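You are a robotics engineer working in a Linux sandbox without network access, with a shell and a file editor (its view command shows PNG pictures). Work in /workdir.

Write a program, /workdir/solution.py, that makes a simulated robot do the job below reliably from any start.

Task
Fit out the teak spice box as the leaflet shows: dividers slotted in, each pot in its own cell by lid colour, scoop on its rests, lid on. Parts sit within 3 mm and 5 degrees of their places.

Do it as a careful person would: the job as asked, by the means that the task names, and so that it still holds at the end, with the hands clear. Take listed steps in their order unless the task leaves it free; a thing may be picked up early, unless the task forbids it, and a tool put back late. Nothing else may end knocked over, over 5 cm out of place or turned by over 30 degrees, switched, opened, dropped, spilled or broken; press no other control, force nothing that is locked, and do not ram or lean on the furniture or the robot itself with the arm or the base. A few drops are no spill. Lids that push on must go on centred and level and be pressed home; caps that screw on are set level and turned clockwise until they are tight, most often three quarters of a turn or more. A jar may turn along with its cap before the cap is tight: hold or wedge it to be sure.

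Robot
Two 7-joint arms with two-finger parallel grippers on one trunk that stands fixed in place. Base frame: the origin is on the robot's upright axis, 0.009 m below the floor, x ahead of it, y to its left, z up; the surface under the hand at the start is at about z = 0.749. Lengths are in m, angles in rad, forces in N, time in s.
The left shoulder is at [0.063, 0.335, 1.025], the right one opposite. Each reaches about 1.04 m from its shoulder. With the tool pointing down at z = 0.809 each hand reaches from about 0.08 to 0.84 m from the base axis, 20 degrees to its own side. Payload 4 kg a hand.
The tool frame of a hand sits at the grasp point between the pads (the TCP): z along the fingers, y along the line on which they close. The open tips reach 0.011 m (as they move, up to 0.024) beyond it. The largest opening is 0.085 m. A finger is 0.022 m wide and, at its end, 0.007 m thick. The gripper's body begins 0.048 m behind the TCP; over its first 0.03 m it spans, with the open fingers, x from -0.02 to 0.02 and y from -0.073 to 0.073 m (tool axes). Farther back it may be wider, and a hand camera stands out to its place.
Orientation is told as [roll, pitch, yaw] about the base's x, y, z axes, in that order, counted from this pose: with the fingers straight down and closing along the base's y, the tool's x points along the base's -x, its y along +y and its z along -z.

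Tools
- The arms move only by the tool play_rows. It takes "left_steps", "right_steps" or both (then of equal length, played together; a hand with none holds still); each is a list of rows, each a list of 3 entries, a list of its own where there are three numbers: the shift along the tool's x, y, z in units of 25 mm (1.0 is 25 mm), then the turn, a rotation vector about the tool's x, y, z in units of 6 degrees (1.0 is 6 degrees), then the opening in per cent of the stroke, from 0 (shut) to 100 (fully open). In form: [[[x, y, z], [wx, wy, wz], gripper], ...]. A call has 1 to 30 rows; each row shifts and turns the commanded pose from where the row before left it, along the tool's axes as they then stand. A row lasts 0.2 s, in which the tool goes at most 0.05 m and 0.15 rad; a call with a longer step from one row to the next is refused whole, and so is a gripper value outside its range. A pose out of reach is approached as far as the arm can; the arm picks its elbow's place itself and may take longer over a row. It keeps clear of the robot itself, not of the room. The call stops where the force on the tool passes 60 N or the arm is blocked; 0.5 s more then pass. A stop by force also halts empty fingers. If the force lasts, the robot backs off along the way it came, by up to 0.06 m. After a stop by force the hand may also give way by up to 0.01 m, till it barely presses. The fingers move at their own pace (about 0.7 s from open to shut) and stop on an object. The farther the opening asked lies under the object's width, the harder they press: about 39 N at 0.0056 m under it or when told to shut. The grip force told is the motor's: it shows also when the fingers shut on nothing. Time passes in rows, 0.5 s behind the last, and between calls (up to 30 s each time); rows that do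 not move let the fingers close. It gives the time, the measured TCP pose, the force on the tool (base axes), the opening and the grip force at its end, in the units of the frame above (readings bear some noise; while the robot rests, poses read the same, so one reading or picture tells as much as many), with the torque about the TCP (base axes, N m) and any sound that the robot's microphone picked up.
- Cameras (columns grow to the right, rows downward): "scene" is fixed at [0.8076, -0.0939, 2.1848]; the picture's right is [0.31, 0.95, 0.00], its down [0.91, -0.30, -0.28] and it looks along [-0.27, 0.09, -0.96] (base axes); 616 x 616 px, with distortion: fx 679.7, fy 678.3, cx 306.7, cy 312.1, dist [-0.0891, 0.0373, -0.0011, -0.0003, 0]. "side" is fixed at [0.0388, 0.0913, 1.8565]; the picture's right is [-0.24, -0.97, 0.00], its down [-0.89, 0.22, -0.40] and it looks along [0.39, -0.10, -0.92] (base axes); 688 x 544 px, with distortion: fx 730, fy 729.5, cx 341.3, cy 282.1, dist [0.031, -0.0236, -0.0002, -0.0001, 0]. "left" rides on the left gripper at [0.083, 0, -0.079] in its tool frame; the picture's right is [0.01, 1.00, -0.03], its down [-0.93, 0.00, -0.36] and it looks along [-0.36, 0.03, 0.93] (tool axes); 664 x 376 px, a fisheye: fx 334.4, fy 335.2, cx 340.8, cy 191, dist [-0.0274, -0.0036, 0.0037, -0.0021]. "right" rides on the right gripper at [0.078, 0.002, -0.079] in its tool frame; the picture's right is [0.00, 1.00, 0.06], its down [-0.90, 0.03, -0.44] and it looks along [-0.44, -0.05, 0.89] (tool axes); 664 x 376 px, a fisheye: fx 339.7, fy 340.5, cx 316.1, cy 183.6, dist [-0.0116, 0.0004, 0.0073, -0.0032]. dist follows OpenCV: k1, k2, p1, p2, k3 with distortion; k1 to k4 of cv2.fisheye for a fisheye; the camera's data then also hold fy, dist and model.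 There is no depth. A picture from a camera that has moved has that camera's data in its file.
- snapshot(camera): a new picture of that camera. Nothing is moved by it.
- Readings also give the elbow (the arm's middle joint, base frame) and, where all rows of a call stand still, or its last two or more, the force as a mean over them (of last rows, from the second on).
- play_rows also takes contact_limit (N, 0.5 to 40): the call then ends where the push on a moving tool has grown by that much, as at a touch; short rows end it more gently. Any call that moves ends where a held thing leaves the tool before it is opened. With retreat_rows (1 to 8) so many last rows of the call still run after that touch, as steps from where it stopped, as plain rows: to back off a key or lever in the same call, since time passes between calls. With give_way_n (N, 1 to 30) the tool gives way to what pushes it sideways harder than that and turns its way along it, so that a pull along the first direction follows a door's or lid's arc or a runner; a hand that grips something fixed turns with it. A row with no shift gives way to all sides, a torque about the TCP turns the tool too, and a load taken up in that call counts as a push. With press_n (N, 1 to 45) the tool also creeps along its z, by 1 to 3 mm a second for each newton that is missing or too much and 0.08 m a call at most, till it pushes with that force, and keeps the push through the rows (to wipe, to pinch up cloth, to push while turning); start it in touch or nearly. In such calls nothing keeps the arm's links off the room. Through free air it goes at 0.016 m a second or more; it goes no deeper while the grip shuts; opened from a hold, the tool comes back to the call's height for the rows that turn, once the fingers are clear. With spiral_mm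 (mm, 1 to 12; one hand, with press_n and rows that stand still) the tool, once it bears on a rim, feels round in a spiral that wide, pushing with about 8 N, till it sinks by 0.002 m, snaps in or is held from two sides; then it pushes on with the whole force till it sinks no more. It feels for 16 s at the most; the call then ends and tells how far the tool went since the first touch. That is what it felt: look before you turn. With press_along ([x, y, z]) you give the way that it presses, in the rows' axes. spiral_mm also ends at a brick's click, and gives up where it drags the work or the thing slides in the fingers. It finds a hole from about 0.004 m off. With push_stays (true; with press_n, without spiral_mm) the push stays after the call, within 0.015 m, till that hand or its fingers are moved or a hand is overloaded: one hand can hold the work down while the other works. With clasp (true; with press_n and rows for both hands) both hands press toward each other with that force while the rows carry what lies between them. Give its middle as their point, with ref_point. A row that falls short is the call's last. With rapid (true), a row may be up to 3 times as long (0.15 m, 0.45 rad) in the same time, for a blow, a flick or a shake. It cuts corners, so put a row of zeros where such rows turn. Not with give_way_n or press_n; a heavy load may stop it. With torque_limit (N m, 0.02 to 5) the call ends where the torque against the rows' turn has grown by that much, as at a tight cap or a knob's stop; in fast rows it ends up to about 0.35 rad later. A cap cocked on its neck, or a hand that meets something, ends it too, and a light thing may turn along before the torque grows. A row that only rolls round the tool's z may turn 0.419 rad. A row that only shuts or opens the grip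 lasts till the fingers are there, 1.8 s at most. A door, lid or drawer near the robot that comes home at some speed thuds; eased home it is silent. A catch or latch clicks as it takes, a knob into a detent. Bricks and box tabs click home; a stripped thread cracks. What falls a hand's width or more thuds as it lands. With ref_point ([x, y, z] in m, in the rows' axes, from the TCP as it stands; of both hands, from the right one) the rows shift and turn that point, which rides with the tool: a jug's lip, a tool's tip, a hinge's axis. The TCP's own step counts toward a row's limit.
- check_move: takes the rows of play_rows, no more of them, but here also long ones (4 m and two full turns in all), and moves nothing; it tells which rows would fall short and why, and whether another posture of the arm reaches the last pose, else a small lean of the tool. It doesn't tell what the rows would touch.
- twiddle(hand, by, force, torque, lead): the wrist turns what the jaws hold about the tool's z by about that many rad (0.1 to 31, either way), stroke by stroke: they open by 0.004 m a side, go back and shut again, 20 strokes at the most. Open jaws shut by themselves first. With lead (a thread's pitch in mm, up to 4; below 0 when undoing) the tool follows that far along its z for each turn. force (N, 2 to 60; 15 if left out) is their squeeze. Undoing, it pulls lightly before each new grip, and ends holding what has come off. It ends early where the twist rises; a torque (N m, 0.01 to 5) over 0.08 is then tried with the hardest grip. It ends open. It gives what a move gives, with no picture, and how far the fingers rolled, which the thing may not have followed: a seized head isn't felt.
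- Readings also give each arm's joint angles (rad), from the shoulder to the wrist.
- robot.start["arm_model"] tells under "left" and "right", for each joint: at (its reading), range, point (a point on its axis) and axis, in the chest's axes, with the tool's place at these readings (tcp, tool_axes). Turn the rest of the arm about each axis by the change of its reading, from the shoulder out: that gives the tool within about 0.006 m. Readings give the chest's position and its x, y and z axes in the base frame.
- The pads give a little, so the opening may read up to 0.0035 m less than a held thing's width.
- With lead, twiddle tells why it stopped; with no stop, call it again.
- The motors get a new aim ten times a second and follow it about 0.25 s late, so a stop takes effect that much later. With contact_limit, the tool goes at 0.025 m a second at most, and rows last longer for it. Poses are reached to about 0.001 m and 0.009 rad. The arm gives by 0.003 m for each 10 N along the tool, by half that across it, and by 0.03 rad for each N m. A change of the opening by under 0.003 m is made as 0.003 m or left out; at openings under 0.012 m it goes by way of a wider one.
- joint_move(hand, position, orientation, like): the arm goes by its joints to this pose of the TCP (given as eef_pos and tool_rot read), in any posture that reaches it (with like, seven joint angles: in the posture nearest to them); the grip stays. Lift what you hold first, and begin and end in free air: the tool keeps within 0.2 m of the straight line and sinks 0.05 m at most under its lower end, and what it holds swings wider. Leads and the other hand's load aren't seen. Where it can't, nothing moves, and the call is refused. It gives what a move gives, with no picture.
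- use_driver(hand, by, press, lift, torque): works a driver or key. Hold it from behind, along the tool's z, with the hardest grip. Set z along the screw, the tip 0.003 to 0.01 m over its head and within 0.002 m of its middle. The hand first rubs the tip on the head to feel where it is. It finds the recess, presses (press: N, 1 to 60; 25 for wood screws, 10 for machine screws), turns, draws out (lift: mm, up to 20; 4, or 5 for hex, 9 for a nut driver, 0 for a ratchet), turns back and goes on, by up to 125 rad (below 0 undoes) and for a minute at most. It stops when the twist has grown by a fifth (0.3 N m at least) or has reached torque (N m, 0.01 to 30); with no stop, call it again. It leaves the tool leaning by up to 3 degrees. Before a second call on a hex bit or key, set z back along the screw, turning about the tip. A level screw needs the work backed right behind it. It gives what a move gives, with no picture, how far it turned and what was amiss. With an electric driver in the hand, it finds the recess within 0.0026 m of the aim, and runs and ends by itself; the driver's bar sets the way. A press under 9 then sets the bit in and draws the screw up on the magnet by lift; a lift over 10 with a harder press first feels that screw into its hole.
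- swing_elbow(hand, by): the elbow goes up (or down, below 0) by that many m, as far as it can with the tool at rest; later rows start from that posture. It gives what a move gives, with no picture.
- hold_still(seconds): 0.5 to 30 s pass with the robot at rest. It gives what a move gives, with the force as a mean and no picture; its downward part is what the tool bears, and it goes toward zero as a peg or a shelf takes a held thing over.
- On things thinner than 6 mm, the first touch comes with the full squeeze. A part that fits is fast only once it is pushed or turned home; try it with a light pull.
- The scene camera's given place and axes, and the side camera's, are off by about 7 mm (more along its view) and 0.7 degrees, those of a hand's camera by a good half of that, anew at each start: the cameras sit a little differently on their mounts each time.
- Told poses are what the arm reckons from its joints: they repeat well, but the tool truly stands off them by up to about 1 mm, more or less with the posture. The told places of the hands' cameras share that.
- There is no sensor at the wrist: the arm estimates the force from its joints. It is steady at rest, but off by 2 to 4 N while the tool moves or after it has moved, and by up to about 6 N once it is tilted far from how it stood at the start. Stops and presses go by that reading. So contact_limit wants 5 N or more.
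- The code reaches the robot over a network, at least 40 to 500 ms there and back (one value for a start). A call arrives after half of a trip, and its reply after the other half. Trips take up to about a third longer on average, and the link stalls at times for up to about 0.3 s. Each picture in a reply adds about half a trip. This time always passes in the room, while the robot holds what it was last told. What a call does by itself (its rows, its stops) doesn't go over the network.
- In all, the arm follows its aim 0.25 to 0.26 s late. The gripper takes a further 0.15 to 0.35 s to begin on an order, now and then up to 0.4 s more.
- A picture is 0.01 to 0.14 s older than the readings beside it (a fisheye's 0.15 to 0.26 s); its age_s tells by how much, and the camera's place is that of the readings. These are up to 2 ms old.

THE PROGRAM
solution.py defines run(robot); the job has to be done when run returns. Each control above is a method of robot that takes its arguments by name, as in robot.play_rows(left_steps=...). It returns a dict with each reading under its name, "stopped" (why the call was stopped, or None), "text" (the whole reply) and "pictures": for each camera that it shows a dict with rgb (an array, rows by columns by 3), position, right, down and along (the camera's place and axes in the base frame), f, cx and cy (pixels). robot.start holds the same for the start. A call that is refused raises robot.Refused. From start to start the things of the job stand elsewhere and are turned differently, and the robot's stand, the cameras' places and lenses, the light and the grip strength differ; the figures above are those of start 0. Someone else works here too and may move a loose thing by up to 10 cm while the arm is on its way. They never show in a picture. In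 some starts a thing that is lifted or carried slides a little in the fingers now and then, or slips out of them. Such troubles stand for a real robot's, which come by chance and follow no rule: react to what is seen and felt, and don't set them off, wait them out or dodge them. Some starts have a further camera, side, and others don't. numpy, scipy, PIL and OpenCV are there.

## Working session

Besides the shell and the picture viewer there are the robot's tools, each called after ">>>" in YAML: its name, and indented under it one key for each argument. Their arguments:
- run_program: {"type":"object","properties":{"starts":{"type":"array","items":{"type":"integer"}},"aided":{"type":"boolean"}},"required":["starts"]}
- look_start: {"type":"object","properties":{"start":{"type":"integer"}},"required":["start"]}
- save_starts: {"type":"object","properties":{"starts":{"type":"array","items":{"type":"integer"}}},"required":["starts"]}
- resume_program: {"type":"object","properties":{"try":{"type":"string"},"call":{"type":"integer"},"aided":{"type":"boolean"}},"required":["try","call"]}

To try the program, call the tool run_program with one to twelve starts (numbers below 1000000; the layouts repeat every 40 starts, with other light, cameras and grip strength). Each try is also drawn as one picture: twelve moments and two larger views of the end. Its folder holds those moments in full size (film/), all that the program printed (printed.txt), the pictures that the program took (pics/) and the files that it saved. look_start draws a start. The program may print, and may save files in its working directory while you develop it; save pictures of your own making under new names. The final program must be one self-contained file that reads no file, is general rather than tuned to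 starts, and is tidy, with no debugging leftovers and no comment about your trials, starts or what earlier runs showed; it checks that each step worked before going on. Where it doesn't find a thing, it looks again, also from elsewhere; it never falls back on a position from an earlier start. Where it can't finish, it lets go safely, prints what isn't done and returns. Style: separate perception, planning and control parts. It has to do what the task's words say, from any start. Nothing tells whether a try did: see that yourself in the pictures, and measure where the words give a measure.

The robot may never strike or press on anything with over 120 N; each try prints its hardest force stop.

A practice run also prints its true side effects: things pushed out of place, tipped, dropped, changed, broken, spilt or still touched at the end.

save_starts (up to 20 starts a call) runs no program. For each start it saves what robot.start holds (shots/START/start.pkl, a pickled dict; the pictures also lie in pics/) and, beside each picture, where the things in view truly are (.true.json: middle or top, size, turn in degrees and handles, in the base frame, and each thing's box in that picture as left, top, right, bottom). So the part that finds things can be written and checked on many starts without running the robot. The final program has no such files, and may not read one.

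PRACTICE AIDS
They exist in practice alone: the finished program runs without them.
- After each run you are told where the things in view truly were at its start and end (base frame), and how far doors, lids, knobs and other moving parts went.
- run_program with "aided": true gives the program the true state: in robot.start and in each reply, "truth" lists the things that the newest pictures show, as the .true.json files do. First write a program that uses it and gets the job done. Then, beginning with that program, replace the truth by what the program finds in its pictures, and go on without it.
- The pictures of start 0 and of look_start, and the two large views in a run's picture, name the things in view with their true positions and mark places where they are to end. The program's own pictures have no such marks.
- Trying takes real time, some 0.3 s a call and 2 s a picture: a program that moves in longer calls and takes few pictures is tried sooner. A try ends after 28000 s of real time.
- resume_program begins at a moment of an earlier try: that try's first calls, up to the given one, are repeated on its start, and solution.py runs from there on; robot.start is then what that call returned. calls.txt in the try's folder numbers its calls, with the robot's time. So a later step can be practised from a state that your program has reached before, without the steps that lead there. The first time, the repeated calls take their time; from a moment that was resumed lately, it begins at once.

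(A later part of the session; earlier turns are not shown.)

View /workdir/v/a.png

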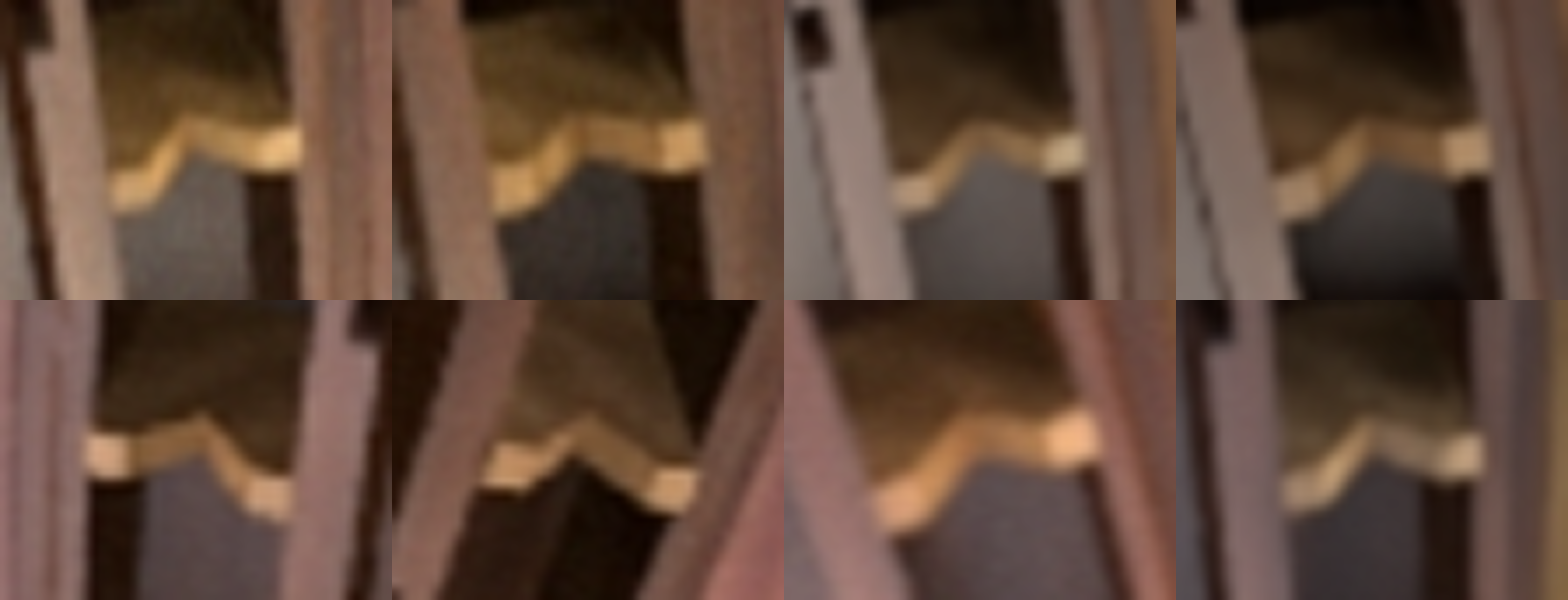

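```bash
cd /workdir && wc -l src/*.py devtail.py exp_tail.py && cat src/j_job.py
```

```text
   148 src/a_geometry.py
   236 src/b_shapes.py
    66 src/c_view.py
   213 src/d_fit.py
   331 src/e_scene.py
   205 src/f_reach.py
   326 src/g_plan.py
   142 src/h_hand.py
   169 src/i_look.py
   323 src/j_job.py
   127 devtail.py
    15 exp_tail.py
  2301 total


# ======================================================================================
# Control: the job
# ======================================================================================

class Handling:
    """Carries out one transfer of a part."""

    PROOF = 0.035       # the gain in support by which a part has to show that it slid in the fingers

    def __init__(self, lookout, transfer):
        self.lookout, self.scene, self.transfer, self.part = lookout, lookout.scene, transfer, transfer.part
        self.stance = transfer.take
        self.refuge = transfer.take.frame       # where the hand sets the part down if it cannot go on
        self.in_hand = self.grasped = inverse(self.stance.hold.frame)
        self.proof = self.PROOF if lean(self.part.frame) < 4 * DEG and transfer.meeting is None else 0.0

    @property
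    def hand(self):
        return self.lookout.hands[self.stance.side]

    @property
    def width(self):
        return self.stance.hold.width

    def check_hold(self, stopped=None):
        self.part.frame = self.hand.frame @ self.in_hand
        if not self.hand.holds(self.width):
            raise Mishap("it is not between the fingers")
        if stopped:
            raise Mishap(stopped)

    def check_arrival(self, hand, goal):
        if not hand.is_at(goal):
            raise Mishap("the hand does not get there")

    def note_grasp(self, stance):
        """The fingers have closed at about that stance, and have centred the part between them."""
        self.stance = stance
        offset = inverse(self.hand.frame) @ stance.frame
        offset[1, 3] = 0
        self.in_hand = self.grasped = offset @ inverse(stance.hold.frame)
        self.check_hold()

    def take(self):
        hand, stance = self.hand, self.stance
        hand.opening = self.width + 2 * stance.gap
        over = backed_off(stance.frame, 0.035)
        if not hand.fly(raised(over, 0.035)):
            hand.move(over, step=0.02, rest=1)
        self.check_arrival(hand, over)
        if hand.move(stance.frame, step=0.004, contact_limit=7) and not hand.is_at(stance.frame, 3 * MM):
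            self.scene.bumps += Solids(hand.fingers().items[::3])
            raise Mishap("the fingers met something on their way down")
        hand.squeeze(self.width)
        self.note_grasp(stance)
        self.check_hold(hand.move(raised(hand.frame, 0.012), step=0.004))
        self.scene.bumps = Solids()

    def load(self):
        return self.part.shape.solids.placed(self.in_hand, self.part.scale).skin()

    def carry(self, goal):
        self.check_hold(self.hand.fly(goal, self.load(), step=0.03))

    def hand_over(self):
        """Passes the part to the other hand in the air."""
        giver, taker, hold = self.hand, self.hand.partner, self.transfer.put.hold
        back = pose(-HANDOVER_RUN * EZ)
        giving, taking = self.transfer.meeting @ inverse(self.in_hand), self.transfer.meeting @ hold.frame
        self.carry(giving @ back)
        taker.go_empty(taking @ back)
        taker.grip(hold.width + 2 * HANDOVER_GAP)
        self.check_hold(giver.move(giving @ back, giving, step=0.02, rest=1))
        self.check_arrival(giver, giving)
        self.find_in_hand([self.lookout.snap(hand) for hand in (giver, taker)], 0.0)
        taking = self.part.frame @ hold.frame
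        if not taker.move(taking @ back, taking @ pose(-0.045 * EZ), step=0.02, rest=1):
            taker.move(taking, step=0.004, contact_limit=10)
        if taker.is_at(taking, 4 * MM):
            taker.squeeze(hold.width)
        passed = taker.holds(hold.width)
        leaver, keeper = (giver, taker) if passed else (taker, giver)
        leaver.grip((self.width if passed else hold.width) + 2 * HANDOVER_GAP)
        if passed:
            self.note_grasp(replace(self.transfer.put, frame=taking))
            self.refuge = refuge_for(self.scene, self.transfer, taker.reach)
        for hand in (leaver, keeper):
            hand.move(hand.frame @ back, step=0.015)
        leaver.park()
        self.check_hold(None if passed else "the other hand did not get hold of it")

    def find_box(self, views):
        """Fits the box, and lets the watching camera give way to the one on the working hand."""
        scene, watching = self.scene, views[1]
        told, grid = watching.frame, self.part.shape not in DIVIDERS
        blockers = [other for other in scene.others(scene.box) if not (grid and other.shape in DIVIDERS)]
        for wide in (1, 4):
            box = scene.box_with_dividers() if grid else replace(scene.box)
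            plays = [Play([box], (1.5 * wide, 1.5 * wide, 0.7), (0.05, 0.05, 0.4 * wide)), Play([watching], 0.7, 0.1)]
            if fit([box], views, plays, blockers, 10 + 5 * wide).support(box) > SURE[BOX]:
                scene.move_box(box.frame, self.part)
                return True
            watching.frame = told
        return False

    def find_in_hand(self, views, proof):
        hand, part, found = self.hand, self.part, []
        pads = inverse(self.grasped) @ pose((tip_reach(self.width) - 0.008) * EZ)
        for doubt, shift, turn, reach in ((0, 0.8, 0.4, 10), (proof, 2.5, 2.5, 20), (proof + 0.01, 9, 10, 44)):
            trial = replace(part, frame=hand.frame @ self.grasped)
            plays = [Play([trial], (shift, 0.4, shift), (0.5, turn, 0.4), pivot=pads)]
            if part.shape is SCOOP:
                plays.append(Play([trial], 0, (0, 2 + turn, 0)))
            found.append((fit([trial], views, plays, self.scene.others(part), reach).support(trial) - doubt, trial))
        best = max(found, key=lambda item: item[0])
        if best[0] < 0.8 * SURE[part.shape]:
            raise Mishap("it is not seen between the fingers")
        part.frame, self.in_hand = best[1].frame, inverse(hand.frame) @ best[1].frame
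        if best is not found[0]:
            self.grasped = self.in_hand

    def measure(self, proof):
        """Sees where the box is and how the part lies in the fingers."""
        hand = self.hand
        if not hand.partner.faces(self.part.middle):
            self.lookout.watch(hand, hand.frame, self.part)
        views = [self.lookout.snap(hand.partner), self.lookout.snap(hand)][::-1]
        self.check_hold()
        if not self.find_box(views) and not self.scene.seek_box(views, self.part):
            raise Mishap("the box is not seen where it was")
        self.find_in_hand(views, proof)

    def seat(self, place):
        """The tool's frame with the part in its place."""
        return nearest_twin(place.frame(self.scene.box), self.part) @ turned(place.skew * EZ) @ inverse(self.in_hand)

    def line_up(self, place, proof):
        hand, height = self.hand, place.hover(self.part.scale)
        for _ in range(4):
            goal = raised(self.seat(place), height)
            self.check_hold(hand.move(goal, step=0.02, rest=1))
            self.check_arrival(hand, goal)
            self.measure(proof)
            shift, turn = separation(hand.frame, raised(self.seat(place), height))
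            if shift < 3 * MM and turn < 2 * DEG:
                return

    def insert(self, place):
        hand, entry = self.hand, place.entry * self.part.scale * MM + 0.004
        if place.shape in (SCOOP, LID):     # these are lined up lower than the tops of the pots
            self.measure(self.proof)
        for attempt, aside in enumerate((0 * EX, 0 * EX, EX, -EX, EY, -EY)):
            self.line_up(place, 0.0 if attempt == 1 else self.proof)
            seat = pose(1.5 * MM * self.scene.box.frame[:3, :3] @ aside) @ self.seat(place)
            self.check_hold(hand.move(at_height(seat, hand.frame[2, 3] - 0.002)))
            if not hand.move(raised(seat, entry), step=0.005, contact_limit=8):
                hand.play([raised(seat, height) for height in np.arange(entry - MM, -3 * MM, -2 * MM)], contact_limit=8)
            self.check_hold()
            height = (hand.frame - seat)[2, 3]
            if height < 10 * MM if self.part.shape is POT else height < place.drop + 3.5 * MM and self.is_home(place):
                return
        raise Mishap("it does not go in")

    def is_home(self, place):
        self.measure(self.PROOF)
        home = replace(self.part, frame=nearest_twin(place.frame(self.scene.box), self.part))
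        return length(self.part.core() - home.core()).max() < place.drop + 2.5 * MM

    def press_home(self):
        self.hand.play([self.hand.frame] * 8, press_n=20, press_along=(-self.hand.frame[2, :3]).tolist())

    def set_down(self, frame):
        """Lowers the part at the tool's frame until it touches."""
        if not self.hand.move(raised(frame, 0.025), step=0.02, rest=1):
            self.hand.move(raised(frame, -3 * MM), step=0.002, contact_limit=7)
        self.part.frame = self.hand.frame @ self.in_hand

    def let_go(self, gap):
        if self.part.shape is SCOOP:
            self.hand.move(raised(self.hand.frame, 0.8 * MM))
        self.hand.grip(max(self.width + 2 * gap, 0.0125))
        over = backed_off(self.hand.frame, 0.03)
        self.hand.move(over, step=0.01)
        self.hand.move(raised(over, 0.04), rest=1)

    def break_off(self):
        """Ends the transfer safely: a part that is still held is set down."""
        if self.hand.holds(self.width):
            self.hand.fly(self.refuge, self.load(), step=0.03)
            self.part.frame = self.hand.frame @ self.in_hand
        if self.hand.holds(self.width):
            self.set_down(self.refuge)
        self.let_go(self.stance.gap)

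    def deliver(self, place):
        """Brings the part into the place; without one, to the spare place that the transfer names."""
        try:
            self.take()
            if self.transfer.meeting is not None:
                self.hand_over()
            self.carry(self.transfer.put.frame)
            if place:
                self.insert(place)
            else:
                self.set_down(self.transfer.put.frame)
        except Mishap:
            self.break_off()
            raise
        if place and place.shape is LID:
            self.press_home()
        self.let_go(self.transfer.put.gap)


class Job:
    ATTEMPTS = 9

    def __init__(self, robot):
        readings = dict(robot.start)
        self.hands = {side: Hand(robot, side, readings) for side in ("right", "left")}
        self.hands["left"].partner, self.hands["right"].partner = self.hands.values()
        self.lookout = Lookout(robot, self.hands)
        self.attempts = collections.Counter()
        self.focus = None       # the part that is being dealt with

    @property
    def scene(self):
        return self.lookout.scene

    def work(self):
        self.lookout.get_bearings()
        self.scene.places = places(self.lookout.read_leaflet())
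        self.lookout.survey_mats()
        while self.scene.empty_places():
            self.attempt(self.next_place())

    def next_place(self):
        """An empty place of the first step that is not complete. One that gave trouble waits for the others."""
        empty = self.scene.empty_places()
        place = min((place for place in empty if place.shape is empty[0].shape), key=lambda one: self.attempts[one] // 3)
        if self.attempts[place] >= self.ATTEMPTS:
            raise Mishap(f"the {place.title} could not be fitted")
        return place

    def attempt(self, place):
        self.focus = None
        self.attempts[place] += 1 if parts_for(self.scene, place) else 3
        try:
            self.fill(place)
        except Mishap as mishap:
            print(f"{place.title}: {mishap}")
            if self.focus in self.scene.parts:
                self.scene.lose(self.focus)
            self.lookout.search(place, self.focus)

    def fill(self, place):
        self.lookout.warn_hands()
        if place.shape is SCOOP and self.attempts[place] == 1:
            self.lookout.check_pots()
            self.inspect_scoop()
        transfer, goal = self.prepare(place)
        Handling(self.lookout, transfer).deliver(goal)
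        if goal:
            views = [self.lookout.snap(hand) for hand in self.hands.values()]
            if not self.scene.track(transfer.part, views, (1.5, 1.5, 1.0)) or not self.scene.part_at(place):
                raise Mishap("it does not sit in its place")

    def inspect_scoop(self):
        """How far the scoop is rolled on its round handle shows only from close by."""
        for self.focus in self.scene.of_shape(SCOOP):
            self.scene.lose(self.focus)
            self.lookout.inspect(self.focus.middle, SCOOP)

    def plan(self, place, parts):
        """A transfer of one of the parts and its goal: the place, or None where it has to be set aside first."""
        if not parts:
            raise Mishap("it was not found")
        self.focus, reaches = parts[0], {side: hand.reach for side, hand in self.hands.items()}
        seats = twins(raised(place.frame(self.scene.box), place.drop), place.shape)
        transfer = place.suits(parts[0]) and plan_transfer(self.scene, reaches, parts, seats)
        if transfer:
            return transfer, place
        for goals in spare_places(self.scene, parts[0]):
            transfer = plan_transfer(self.scene, reaches, parts[:1], goals)
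            if transfer:
                return transfer, None
        self.scene.bumps = Solids()
        raise Mishap("there is no way to take it")

    def prepare(self, place):
        """Chooses a part for the place, and plans its transfer from a fresh close look."""
        transfer, goal = self.plan(place, parts_for(self.scene, place))
        hand, self.focus = self.hands[transfer.take.side], transfer.part
        if goal and transfer.meeting is None:
            over = raised(transfer.put.frame, place.hover(self.focus.scale))
            self.lookout.watch(hand, over, replace(self.focus, frame=over @ inverse(transfer.put.hold.frame)))
        else:
            hand.partner.park()
        view = self.lookout.look_closely(hand, self.focus, hand.reach.split(transfer.take.frame)[0])
        if not self.scene.track(self.focus, [view]):
            raise Mishap("it is no longer where it was")
        return self.plan(place, [self.focus])

    def finish(self):
        if self.scene:
            for hand in self.hands.values():
                hand.park()
        if not self.scene or not self.scene.places:
            print("not done: everything")
        elif self.scene.empty_places():
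            print("not done: " + ", ".join(place.title for place in self.scene.empty_places()))
        else:
            print("the spice box is fitted out")


def run(robot):
    job = Job(robot)
    try:
        job.work()
    except Mishap as mishap:
        print(mishap)
    job.finish()
```

```bash
cd /workdir && cat src/g_plan.py
```

```text
# ======================================================================================
# Planning: places and grasps
# ======================================================================================

HANDOVER_COST = 3.0
HANDOVER_GAP = 8 * MM       # between the part and each open finger
HANDOVER_RUN = 0.1          # of the straight way by which a hand comes and goes


@dataclass(eq=False)
class Place:
    """Where a part belongs in the box, and how far above that it starts to enter (mm at scale 1)."""
    shape: Shape
    position: tuple
    entry: float
    title: str
    label: str = ""
    drop: float = 0.0       # how far above it the fingers have to let go
    skew: float = 0.0       # a turn that takes up the play, so that a round part cannot roll in its place

    def frame(self, box):
        return pose(box.points(self.position), box.frame[:3, :3])

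    def hover(self, scale):
        """How far above it a part is held while it is lined up."""
        return (POT_HEIGHT if self.shape is POT else self.entry) * scale * MM + 0.012

    def suits(self, part):
        return part.shape is self.shape and part.label == self.label

    def has(self, part, box):
        """Whether the part sits here, as closely as pictures tell."""
        if not self.suits(part):
            return False
        home = replace(part, frame=nearest_twin(self.frame(box), part))
        change = difference(part.frame, home.frame)
        aside = 3 * MM if self.shape is SCOOP else 4 * MM       # walls hold the others closer than that
        turn = change[3:] @ part.frame[:3, :3] * [1, 0.4 if self.shape is SCOOP else 1, 1]
        corners = self.shape.edges[:, :3] / MM
        rise = np.abs(part.points(corners) - home.points(corners))[:, 2].max()
        return length(change[:2]) < aside and rise < 6 * MM and length(turn) < 5 * DEG


def places(colours):
    """The leaflet's steps in their order."""
    shorts = [Place(SHORT, (GRID_X, y, FLOOR), RIM - FLOOR, f"{name} short divider")
              for name, y in (("right", -PITCH), ("middle", 0), ("left", PITCH))]
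    longs = [Place(LONG, (GRID_X + x, 0, FLOOR), RIM - FLOOR, f"{name} long divider")
             for name, x in (("back", PITCH / 2), ("front", -PITCH / 2))]
    pots = [Place(POT, (GRID_X + (1 - row) * PITCH, (column - 1.5) * PITCH, FLOOR), RIM - FLOOR, f"{name} pot", name)
            for (row, column), name in zip(itertools.product(range(3), range(4)), colours)]
    return shorts + longs + pots + [Place(SCOOP, (TROUGH_X, 0, SCOOP_AXIS_Z), 8, "scoop", drop=5.5 * MM),
                                    Place(LID, (0, 0, LEDGE), RIM - LEDGE, "lid")]


def twins(frame, shape):
    """The poses in which a part of the shape fills a place."""
    turns = {POT: range(0, 360, 15), SHORT: (90, 270), SCOOP: (0,)}.get(shape, (0, 180))
    return [frame @ turned(turn * DEG * EZ) for turn in turns]


def nearest_twin(frame, part):
    if part.shape is POT:
        return pose(frame[:3, 3], rotation(swing(part.frame[:3, 2], frame[:3, 2])) @ part.frame[:3, :3])
    return min(twins(frame, part.shape), key=lambda twin: separation(twin, part.frame)[1])


@dataclass
class Grip:
    """A spot on a part for the finger tips (mm at scale 1). The hand comes down its z and closes along its y."""
    cost: float
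    spot: np.ndarray
    width: float
    most_tilt: int
    spins: tuple = (0, 180)


def grips(shape):
    if shape is LID:
        return [Grip(0, pose((KNOB_TOP - 21) * EZ), 2 * KNOB_RADIUS, 30, range(0, 360, 30))]
    if shape is POT:
        side, ends = turned(90 * DEG * EY), turned(90 * DEG * EY) @ turned(90 * DEG * EZ)
        return [Grip(0, pose((POT_HEIGHT - 16) * EZ), 2 * CAP_RADIUS, 50, (0,)),
                Grip(0, pose((-12, 0, 17)) @ side, 2 * POT_RADIUS, 30),
                Grip(0, pose(22 * EZ) @ turned(math.pi * EY), 2 * POT_RADIUS, 40, (0,)),
                Grip(3, pose((-10, 0, POT_HEIGHT / 2)) @ ends, POT_HEIGHT, 0)]

    def across(height, along, roll, depth):
        return pose((0, along, height)) @ turned(roll * DEG * EY) @ pose(-depth * EZ) @ turned(90 * DEG * EZ)

    if shape is SCOOP:
        rolls = (-14, -7, 0, 7, 14, *range(24, 337, 12))
        return [Grip(abs(along + 5) / 20 + min(abs(roll), 14) / 14 + 5.5 - depth + spin / 90,
                     across(0, along, roll, depth), 2 * HANDLE_RADIUS, 20, (spin,))
                for along, roll, depth, spin in itertools.product((-5, 3, -20, 30, 54), rolls, (5.5, 4), (0, 180))]
    alongs = (0, 10, -10, 18, -18, 21, -21, 31, -31, 48, -48)
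    by_faces = [Grip((along / 22) ** 2 + (2 - depth) / 12, across(15, along, roll, depth), 2 * DIVIDER_HALF, 40)
                for along, roll, depth in itertools.product(alongs, (0, 180), (2, -3, -6))]
    by_edges = [Grip((along / 30) ** 2 + (5 - depth) / 2, across(15, along, roll, depth), DIVIDER_HEIGHT, 0)
                for along, roll, depth in itertools.product(alongs, (90, 270), (5, 2.5, 1.5))]
    return by_faces + by_edges


@dataclass
class Hold:
    """The tool's frame in a part's, and the part's width between the fingers."""
    cost: float
    frame: np.ndarray
    width: float


@functools.cache
def holds(shape, scale):
    """All ways to hold a part of the shape, the best first."""
    found = []
    for grip in grips(shape):
        spot, width = pose(grip.spot[:3, 3] * scale * MM, grip.spot[:3, :3]), grip.width * scale * MM
        for spin, tilt in itertools.product(grip.spins, range(-grip.most_tilt, grip.most_tilt + 1, 10)):
            axes = pointing_down(spin * DEG, tilt * DEG)
            tips = 8 * MM * abs(math.sin(tilt * DEG)) * EZ + 6 * MM * axes[:, 2] * [1, 1, 0]
            frame = spot @ pose(tips - tip_reach(width) * axes[:, 2], axes)
            found.append(Hold(grip.cost + (tilt / 35) ** 2, frame, width))
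    return sorted(found, key=lambda hold: hold.cost)


@functools.cache
def finger_skin(opening):
    return finger_solids(opening).skin()


def backed_off(frame, distance):
    """The tool's frame drawn back as nearly upward as the planes of its pads allow."""
    return pose(distance * unit(EZ - frame[2, 1] * frame[:3, 1])) @ frame


@dataclass
class Stance:
    """A frame of one hand's tool at a part, with the gap that each finger leaves to it when open."""
    cost: float
    side: str = ""
    hold: Hold = None
    frame: np.ndarray = None
    gap: float = 0.0


@dataclass
class Transfer:
    """A part's way from where it lies to a goal. If it changes hands, the meeting is its frame at that moment."""
    cost: float
    part: Thing = None
    take: Stance = None
    put: Stance = None
    meeting: np.ndarray = None


class GraspPlanner:
    """Chooses how one hand takes a part and puts it down, by the arm's ease and the room round the fingers."""

    GAPS = np.array([12, 9, 6, 4, 2.5]) * MM
    LIFT = 0.09
    WRIST = WRIST_SOLIDS.skin()

    def __init__(self, scene, part, side, reach):
        self.part, self.side, self.reach = part, side, reach
        self.obstacles = solids_of(scene.others(part)) + scene.fixtures()
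        on_table = part.lowest() < scene.table + 4 * MM and part.middle[2] < scene.table + 13 * MM
        self.ground = scene.table + (0 if on_table else MAT)
        self.holds = holds(part.shape, part.scale)

    def improve(self, best, goals, surcharge):
        """A transfer by this hand to one of the goals that costs less than the best so far, or else that one."""
        for hold in self.holds:
            cost = hold.cost + surcharge
            if cost >= best.cost:
                break
            put = self.put(hold, goals, best.cost - cost)
            if put.frame is None:
                continue
            take = self.take(hold, best.cost - cost - put.cost, put.frame)
            if cost + take.cost + put.cost < best.cost:
                best = Transfer(cost + take.cost + put.cost, self.part, take, put)
        return best

    def put(self, hold, goals, limit=math.inf):
        return self._best_stance(hold, [(0, goal @ hold.frame) for goal in goals], limit, 3.5 * MM, None)

    def take(self, hold, limit=math.inf, onward=None):
        """The best stance for a hold. A leaning divider may be taken askew, as the fingers set it right."""
        part = self.part
        starts = twins(part.frame, POT) if part.shape is POT else [part.frame]
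        options = [(0, start @ hold.frame) for start in starts]
        if part.shape in DIVIDERS and abs(part.frame[2, 0] * part.frame[2, 2]) > 0.05:
            tips = pose(carry(options[0][1], (tip_reach(hold.width) - 0.004) * EZ))
            options += [((skew / 14) ** 2, tips @ turned(skew * DEG * part.frame[:3, 1]) @ inverse(tips) @ options[0][1])
                        for skew in (-28, -19, -10, 10, 19, 28)]
        return self._best_stance(hold, options, limit, 6 * MM, onward)

    def _best_stance(self, hold, options, limit, wanted_room, onward):
        best = Stance(math.inf)
        efforts = [(skew + self._effort(frame, onward), skew, frame) for skew, frame in options]
        for effort, skew, frame in sorted(efforts, key=lambda item: item[0]):
            if not effort < min(best.cost, limit):
                break
            obstacles = self.obstacles + self.part.solids() if skew else self.obstacles
            room, gap = self._room(frame, hold.width, wanted_room, obstacles)
            cost = effort + 8 * max(0.0, 1 - room / wanted_room) ** 2 if room > -MM else math.inf
            if cost < best.cost:
                best = Stance(cost, self.side, hold, frame, gap)
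        return best

    def _effort(self, frame, onward):
        if frame[2, 2] > -0.45:
            return math.inf
        reach, yaw = self.reach, self.reach.split(frame)[0]
        roll = yaw - reach.bearing(reach.wrist(frame)) + math.pi
        spin = 0.0 if onward is None else yaw - reach.split(onward)[0]
        strain = max(reach.strain(frame), reach.strain(raised(frame, self.LIFT)))
        toward_partner = max(0.0, reach.sign * frame[1, 2])
        return 2 * strain + 0.1 * roll ** 2 + 0.04 * spin ** 2 + (1 + frame[2, 2]) + 2 * toward_partner

    def _room(self, frame, width, wanted, obstacles):
        """The least room on either side of the fingers, with the gap that makes it largest."""
        best, wrist = (-math.inf, 0.0), carry(frame, self.WRIST)
        around = min(obstacles.near(frame[:3, 3], 0.2).distance(wrist).min(), wrist[:, 2].min() - self.ground - 0.015) / 2
        close = obstacles.near(frame[:3, 3], 0.08)
        sinking = tip_reach(width) * frame[2, 2]
        for gap in self.GAPS[(self.GAPS <= 2 * wanted) & (width + 2 * self.GAPS < STROKE)]:
            skin = carry(frame, finger_skin(width + 2 * gap))
            lowest = skin[:, 2].min() + sinking - tip_reach(width + 2 * gap) * frame[2, 2]
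            if best[0] < min(gap, wanted, around) and lowest > self.ground - 0.6 * MM:
                best = max(best, (min(gap, around, close.distance(skin).min()), gap))
        return best


def hands_fit(first, second):
    """Whether two hands can share a part with these holds, and each draw back from it."""
    relative = inverse(first.frame) @ second.frame
    bodies = np.array([(0, 0, -0.065), (0, 0, -0.12), (0.075, 0, -0.09)])
    if gap_between(bodies, carry(relative, bodies)) < 0.1:
        return False
    solids = WRIST_SOLIDS + finger_solids(first.width + 2 * HANDOVER_GAP)
    fingers, wrist = (carry(relative, skin) for skin in (finger_skin(second.width + 2 * HANDOVER_GAP), GraspPlanner.WRIST))
    shifts = [0 * EZ, 0.02 * EZ, 0.04 * EZ, -0.02 * relative[:3, 2], -0.04 * relative[:3, 2]]
    return all(solids.distance(fingers + shift).min() > 0.008 and solids.distance(wrist + shift).min() > 0.014
               for shift in shifts)


def best_meeting(planners, stances, level):
    """Where above the level a part is passed between the hands most easily: (cost, the part's frame)."""
    part, tools = planners[0].part, [stance.hold.frame for stance in stances]
    across = unit(sum(planner.reach.sign * tool[:3, 2] for planner, tool in zip(planners, tools)))
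    centred = turned(swing(across + 1e-6, -EY)) @ pose(-(tools[0] + tools[1])[:3, 3] / 2)
    skin = np.vstack([part.shape.solids.skin() * part.scale] + [carry(tool, OPEN_HAND) for tool in tools])
    best = (math.inf, None)
    for spin, yaw, roll in itertools.product(range(0, 360, 15), (0, -25, 25), (0, -20, 20)):
        frame = pose(0.44 * EX) @ turned(np.array([roll, 0, yaw]) * DEG) @ turned(spin * DEG * EY) @ centred
        frame = raised(frame, level - carry(frame, skin)[:, 2].min())
        if all((frame @ tool)[2, 2] < 0.1 for tool in tools):
            cost = sum(planner.reach.strain(frame @ tool @ pose(back * EZ)) + (frame @ tool)[2, 2] / 2 + 0.5
                       for planner, tool in zip(planners, tools) for back in (0, -HANDOVER_RUN))
            best = min(best, (cost + (abs(yaw) + abs(roll)) / 100, frame), key=lambda option: option[0])
    return best


def improve_by_handover(best, giver, taker, goals, level):
    """A transfer in which the part changes hands in the air, if that costs less than the best so far."""
    takes = [stance for stance in map(giver.take, giver.holds) if stance.hold]
    puts = [stance for stance in (taker.put(hold, goals) for hold in taker.holds if takes) if stance.hold]
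    if giver.part.shape is POT:
        puts = [replace(put, hold=replace(put.hold, frame=turned(spin * DEG * EZ) @ put.hold.frame))
                for put in puts for spin in range(0, 360, 90)]
    pairs = sorted(((HANDOVER_COST + take.cost + take.hold.cost + put.cost + put.hold.cost, take, put)
                    for take, put in itertools.product(takes, puts)), key=lambda pair: pair[0])
    fitting = (pair for pair in pairs if pair[0] < best.cost and hands_fit(pair[1].hold, pair[2].hold))
    for cost, take, put in itertools.islice(fitting, 24):
        strain, meeting = best_meeting((giver, taker), (take, put), level)
        if cost + strain < best.cost:
            best = Transfer(cost + strain, giver.part, take, put, meeting)
    return best


def plan_transfer(scene, reaches, parts, goals):
    """The easiest way to bring one of the parts to one of the goals, or None."""
    planners = [[GraspPlanner(scene, part, side, reach) for side, reach in reaches.items()] for part in parts]
    crossings = [(1.2 * (planner.reach.sign * (planner.part.middle - scene.box.middle)[1] < 0), planner)
                 for planner in itertools.chain(*planners)]
    best = Transfer(math.inf)
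    for crossing, planner in sorted(crossings, key=lambda item: item[0]):
        best = planner.improve(best, goals, crossing)
    for pair in planners:
        part = pair[0].part
        if part.shape is not LID and best.cost > HANDOVER_COST and not (best.part and is_standing(best.part)):
            for giver, taker in itertools.permutations(pair):
                best = improve_by_handover(best, giver, taker, goals, scene.table + 0.12)
    return best if best.part else None


def parts_for(scene, place):
    """The parts to choose from next. What lies in the way to the place comes first, then what has fallen on the box."""
    seat = twins(place.frame(scene.box), place.shape)[0]
    way = solids_of(Thing(place.shape, raised(seat, height), scene.box.scale) for height in (0, 0.025, 0.05))
    suitable = [part for part in scene.loose() if place.suits(part)]
    strangers = [part for part in scene.loose()
                 if part not in suitable and way.distance(part.solids().skin()).min() < 0]
    return strangers[:1] or [part for part in suitable if scene.is_in_box(part)] or suitable


def spare_places(scene, part):
    """Free places where parts like this one were laid out: its poses standing there, then lying there as it does now."""
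    others = solids_of(scene.others())
    free = [home for home in scene.homes if home.shape is part.shape and lean(home.frame) < 3 * DEG
            and others.distance(home.solids().skin()).min() > 0]
    standing = [twin for home in free for twin in twins(home.frame, part.shape)]
    foot = np.r_[part.middle[:2], part.lowest()]
    lying = [pose([*home.middle[:2], home.lowest()], rotation(turn * DEG * EZ)) @ pose(-foot) @ part.frame
             for home in free for turn in range(0, 360, 30) if part.shape is POT]
    return standing, lying


def refuge_for(scene, transfer, reach):
    """A frame at which the hand that puts the part could set it down instead."""
    put = transfer.put
    spare = GraspPlanner(scene, transfer.part, put.side, reach).put(put.hold, spare_places(scene, transfer.part)[0])
    return (spare if spare.hold else put).frame
```

```bash
cd /workdir && cat src/h_hand.py src/i_look.py
```

```text
# ======================================================================================
# Control: one hand
# ======================================================================================

class Hand:
    """Moves one arm by tool frames, and keeps its readings and its camera's calibration."""

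    def __init__(self, robot, side, readings):
        self.robot, self.side, self.readings = robot, side, readings
        self.reach = Reach(robot.start, side)
        self.sign = self.reach.sign
        self.mount = inverse(self.frame) @ camera_frame(robot.start["pictures"][side])
        self.correction = pose()
        self.partner = None
        self.level, self.obstacles = 0.0, Solids()      # what long moves keep above and clear of
        self.opening = min(self.width, STROKE)

    @property
    def frame(self):
        return pose(self.readings[self.side + "_eef_pos"], tool_axes(self.readings[self.side + "_tool_rot"]))

    @property
    def width(self):
        return self.readings[self.side + "_width"]

    @property
    def elbow(self):
        return np.array(self.readings[self.side + "_elbow"])

    @property
    def is_gripping(self):
        return self.opening < self.width - 0.003

    def holds(self, width):
        return self.opening < width and -0.0039 < self.width - width < 0.003

    def skeleton(self):
        return self.reach.skeleton(self.frame, self.elbow)

    def fingers(self):
        return finger_solids(self.width).placed(self.frame)

    def arm(self):
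        """The gripper's body, the wrist and the forearm."""
        elbow, wrist = self.elbow, self.reach.wrist(self.frame)
        forearm = drum(50, 0, length(wrist - elbow) / MM, pose(elbow, rotation(swing(EZ, wrist - elbow))))
        return WRIST_SOLIDS.placed(self.frame) + Solids([forearm])

    def play(self, frames, **options):
        """Goes through the frames, a row each. Returns why the robot stopped early, or None."""
        rows, before = [], self.frame
        for frame in frames:
            step = inverse(before) @ frame
            shift, turn = step[:3, 3], rotation_vector(step)
            parts = max(1, math.ceil(length(shift) / 0.049), math.ceil(length(turn) / 0.148))
            rows += [[(rotation(-turn * part / parts) @ shift / parts / 0.025).tolist(),
                      (turn / parts / (6 * DEG)).tolist(), 100 * self.opening / STROKE] for part in range(parts)]
            before = frame
        for first in range(0, len(rows), 30):
            try:
                reply = self.robot.play_rows(**{self.side + "_steps": rows[first:first + 30]}, **options)
            except self.robot.Refused as refusal:
                return str(refusal)
            self.readings.update(reply)
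            if reply["stopped"]:
                return reply["stopped"]
        return None

    def move(self, *goals, step=0.045, rest=0, **options):
        frames = [self.frame]
        for goal in goals:
            frames += self.reach.path(frames[-1], goal, step)
        return self.play(frames[1:] + frames[-1:] * rest, **options)

    def grip(self, opening):
        self.opening = float(np.clip(opening, 0, STROKE))
        self.play([self.frame] * 2)

    def squeeze(self, width):
        self.grip(width - 0.008)

    def unwind(self, goal):
        """Goes by the joints to a frame in free air, with the elbow where it belongs and the wrist in mid range."""
        angles = Rotation.from_matrix(goal[:3, :3] @ FINGERS_DOWN).as_euler("xyz")
        try:
            self.readings.update(self.robot.joint_move(hand=self.side, position=goal[:3, 3].tolist(),
                                                       orientation=angles.tolist(),
                                                       like=self.reach.joints(goal).tolist()))
        except self.robot.Refused:
            self.move(goal)

    def easy_stretch(self, frames):
        return self.reach.easy_stretch(np.array(self.readings[self.side + "_joint angles"]), frames)

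    def is_at(self, frame, tolerance=0.008):
        shift, turn = separation(self.frame, frame)
        return shift < tolerance and turn < 5 * tolerance

    def faces(self, point):
        local = carry(inverse(self.frame @ self.mount), point)
        return length(local) < 0.55 and unit(local)[2] > math.cos(14 * DEG)

    def fly(self, goal, load=np.zeros((0, 3)), step=0.045, right_of_way=True):
        """Goes over everything, with the points of its load, to the goal or as low over it as that height allows."""
        skin = np.vstack([OPEN_HAND, finger_solids(self.width).skin()[::5], load])
        first, last = self.reach.clear_way(self.frame, goal, skin, self.level, self.obstacles)
        frames = self.reach.path(first, last, step)
        if len(load) and self.easy_stretch(frames) < len(frames):
            first, last = raised(first, 0.04), raised(last, 0.04)
        stopped = None if self.is_at(first, 0.004) else self.move(first, step=0.03)
        return stopped or self.travel(last, step, right_of_way)

    def travel(self, goal, step, right_of_way):
        """A long move through free air. The other hand makes way, and the elbow is brought back as it drifts."""
        frames = self.reach.path(self.frame, goal, step)
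        swept = np.vstack([self.reach.skeleton(frame) for frame in frames[::-2]])
        if right_of_way and not self.partner.is_gripping and gap_between(swept, self.partner.skeleton()) < 0.16:
            self.partner.park()
        for _ in range(5):
            easy = self.easy_stretch(frames)
            if easy == len(frames):
                break
            stopped = self.move(frames[easy - 1], step=step) if easy > 2 else None
            if stopped:
                return stopped
            self.unwind(next((frame for frame in frames[easy:] if self.reach.spare(frame).min() > 0.06), goal))
            frames = self.reach.path(self.frame, goal, step)
        return self.play(frames + frames[-1:] * 2)

    def go_empty(self, goal, right_of_way=True):
        self.opening = STROKE
        if not self.is_at(goal):
            self.fly(goal, right_of_way=right_of_way)
        if not self.is_at(goal) and self.is_at(at_height(goal, self.frame[2, 3]), 0.02):
            self.move(goal, rest=2)
        if not self.is_at(goal, 0.02):
            self.unwind(goal)

    def park(self):
        self.go_empty(self.reach.parked(), right_of_way=False)


# ======================================================================================
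# Control: looking
# ======================================================================================

# Looks as (distance, yaw, pitch); those at a mat also tell how far ahead of its middle they aim.
CALIBRATION_LOOKS = ((0.31, 125, -15), (0.21, 85, 20), (0.36, 30, 30), (0.22, -15, 0), (0.30, -65, -10))
LEAFLET_LOOKS = (("right", 0.34, -150, -20), ("right", 0.38, -120, -10), ("left", 0.36, 110, -10))
MAT_LOOKS = ((-0.03, 0.35, -45, 15), (0.05, 0.35, 0, 12), (-0.11, 0.35, 15, 20), (-0.02, 0.35, 70, 14))
WIDE_LOOKS = ((0.38, -120, 4), (0.38, -40, 4), (0.38, 40, 4), (0.38, 120, 4))
CLOSE_RANGE = {POT: 0.21, SHORT: 0.21, LONG: 0.23, SCOOP: 0.21, LID: 0.32}
MATS = {"right": (LID, SHORT), "left": (POT, LONG, SCOOP)}
SEARCH_AREAS = ((-0.03, 0), (-0.05, 0.3), (-0.05, -0.3), (0.05, 0.56), (0.3, 0.42), (0.05, -0.56), (0.3, -0.42))


class Mishap(Exception):
    """A step did not go as planned."""


class Lookout:
    """Takes the pictures, and keeps the scene up to date from them."""

    def __init__(self, robot, hands):
        self.robot, self.hands, self.scene = robot, hands, None
        self.variety = itertools.cycle((0, 22, -22))

    def snap(self, hand):
        picture = self.robot.snapshot(camera=hand.side)["pictures"][hand.side]
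        blockers = hand.fingers() + hand.partner.fingers() + hand.partner.arm()
        return View(picture, hand.side, blockers, hand.correction)

    @staticmethod
    def aim(hand, target, distance, yaw, pitch):
        """The frame for a look. The yaw (degrees) tells how far the camera stands from ahead toward its arm's side."""
        axes = pointing_down((hand.sign * yaw - 180) * DEG, pitch * DEG)
        return looking(hand.reach, hand.mount, target, distance, axes, hand.obstacles)

    def look(self, hand, *aim):
        hand.go_empty(self.aim(hand, *aim))
        return self.snap(hand)

    def look_round(self, target, looks, hand=None, turn=0):
        """Views from several sides, their yaws counted from the arm's own bearing."""
        hand = hand or self.hands["left" if target[1] > self.scene.box.middle[1] - 0.05 else "right"]
        hand.partner.park()
        turn += hand.sign * hand.reach.bearing(target) / DEG
        return [self.look(hand, target, distance, turn + yaw, pitch) for distance, yaw, pitch in looks]

    def look_closely(self, hand, part, yaw):
        """A look before a grasp with that yaw. A long part is seen broadside instead, so that both its ends show."""
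        if part.shape in (SHORT, LONG, SCOOP):
            easiest = hand.reach.bearing(part.middle) - math.pi
            yaw = easiest + math.remainder(heading(part.frame[:3, 1]) + math.pi / 2 - easiest, math.pi)
        return self.look(hand, part.middle, CLOSE_RANGE[part.shape], hand.sign * (yaw / DEG + 180), 8)

    def watch(self, worker, frame, load):
        """Stands the other hand where it sees the load that the worker holds at that frame."""
        hand, skeleton = worker.partner, worker.reach.skeleton(frame)
        if worker.is_gripping:
            skeleton = np.vstack([skeleton, worker.skeleton()])
        post = watch_post(hand.reach, hand.mount, hand.frame, load, frame, skeleton, solids_of(self.scene.others()))
        if not hand.is_at(post, 0.03):
            hand.go_empty(post)

    def warn_hands(self):
        """Tells the hands what they have to keep above and clear of."""
        for hand in self.hands.values():
            hand.level, hand.obstacles = self.scene.free_level(), self.scene.tall_things()

    def beside_box(self, ahead, left):
        return self.scene.box.middle + [ahead, left, 0.02]

    def get_bearings(self):
        """Finds the box and calibrates both cameras on it."""
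        middle = np.array([0.55, 0.0, TABLE_GUESS + 0.03])
        for attempt in range(3):
            posts = {hand: self.aim(hand, middle + [0.04 * attempt, 0.13 * hand.sign, 0], 0.45, 60, 12)
                     for hand in self.hands.values()}
            for hand, post in posts.items():
                hand.unwind(post)
                hand.grip(STROKE)
            views = [self.snap(hand) for hand in posts]
            box = find_box(views, middle, 0.42)
            if box is None:
                continue
            self.scene = Scene(box)
            self.warn_hands()
            for hand in reversed(posts):
                hand.reach.fence_by(box)
                views += self.look_round(self.beside_box(0, 0), CALIBRATION_LOOKS, hand)
            corrections = calibrate(box, views)
            if corrections:
                for side, correction in corrections.items():
                    self.hands[side].correction = correction
                self.scene.find_leaflet(views)
                return
        raise Mishap("the box was not found")

    def read_leaflet(self):
        for side, *aim in LEAFLET_LOOKS:
            hand, leaflet = self.hands[side], self.scene.leaflet
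            self.warn_hands()
            hand.partner.park()
            target = leaflet.points((130, -30, 0)) if leaflet else self.beside_box(0.25, 0) + 0.09 * EZ
            view = self.look(hand, target, *aim)
            colours = self.scene.find_leaflet([view]) and self.scene.read_leaflet(view)
            if colours:
                return colours
        raise Mishap("the leaflet could not be read")

    def survey_mats(self):
        scene = self.scene
        centres = {side: self.beside_box(-0.05, 0.31 * hand.sign) for side, hand in self.hands.items()}
        for side, shapes in MATS.items():
            hand = self.hands[side]
            self.warn_hands()
            hand.partner.park()
            views = [self.look(hand, centres[side] + ahead * EX, *aim) for ahead, *aim in MAT_LOOKS]
            scene.review(views, centres[side], 0.22)
            scene.seek(shapes, Chart(views, centres[side], (0.33, 0.3), 1.5 * MM), LAID_OUT)
        for side, shapes in MATS.items():
            if scene.missing().keys() & shapes:
                self.survey(centres[side], 0)
        scene.homes = [replace(part) for part in scene.parts]

    def inspect(self, point, shape, turn=0):
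        """Looks closely from three sides at a spot where a missing part of the shape may lie."""
        views = self.look_round(point, [(CLOSE_RANGE[shape] + 0.025, yaw, 0) for yaw in (110, 0, -110)], turn=turn)
        half = length(shape.core[:, :3]).max() + (0.12 if shape is LID else 0.06)
        self.scene.review(views, point, 0.1)
        self.scene.seek([shape], Chart(views, point, half, 2 * MM), FALLEN)
        self.warn_hands()

    def survey(self, centre, turn, hints=()):
        """Looks over an area and follows up what may be a missing part. Tells whether the box was seen."""
        scene, centre = self.scene, np.r_[centre[:2], self.scene.table + 0.03]
        views = self.look_round(centre, WIDE_LOOKS, turn=turn)
        box_seen = scene.review(views, centre, 0.24)
        chart = Chart(views, centre, 0.3, 3 * MM)
        for shape in scene.missing():
            leads = scene.leads(shape, chart) + [hint for hint in hints if hint.shape is shape]
            for lead in spread_out(leads, 0.05):
                if shape in scene.missing():
                    self.inspect(lead.middle, shape, turn)
        return box_seen

    def search(self, place, gone):
        """Surveys round a part that has gone, then the box, then the whole table until there is a part for the place."""
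        scene, turn = self.scene, next(self.variety)
        if gone and self.survey(gone.middle, turn, [gone]) and not scene.missing():
            return
        for area in SEARCH_AREAS:
            self.survey(self.beside_box(*area), turn)
            if scene.part_at(place) or any(map(place.suits, scene.loose())):
                return

    def check_pots(self):
        """Looks whether every pot is still in its cell."""
        views = self.look_round(self.beside_box(0, 0), WIDE_LOOKS[1:3])
        if not self.scene.review(views, self.scene.box.middle, 0.0):
            raise Mishap("the box is not seen where it was")
        for pot in self.scene.of_shape(POT):
            frame = pot.frame
            if self.scene.track(pot, views) is False:
                self.scene.lose(pot)
            pot.frame = frame
        if POT in self.scene.missing():
            raise Mishap("a pot is not seen in its cell")
```

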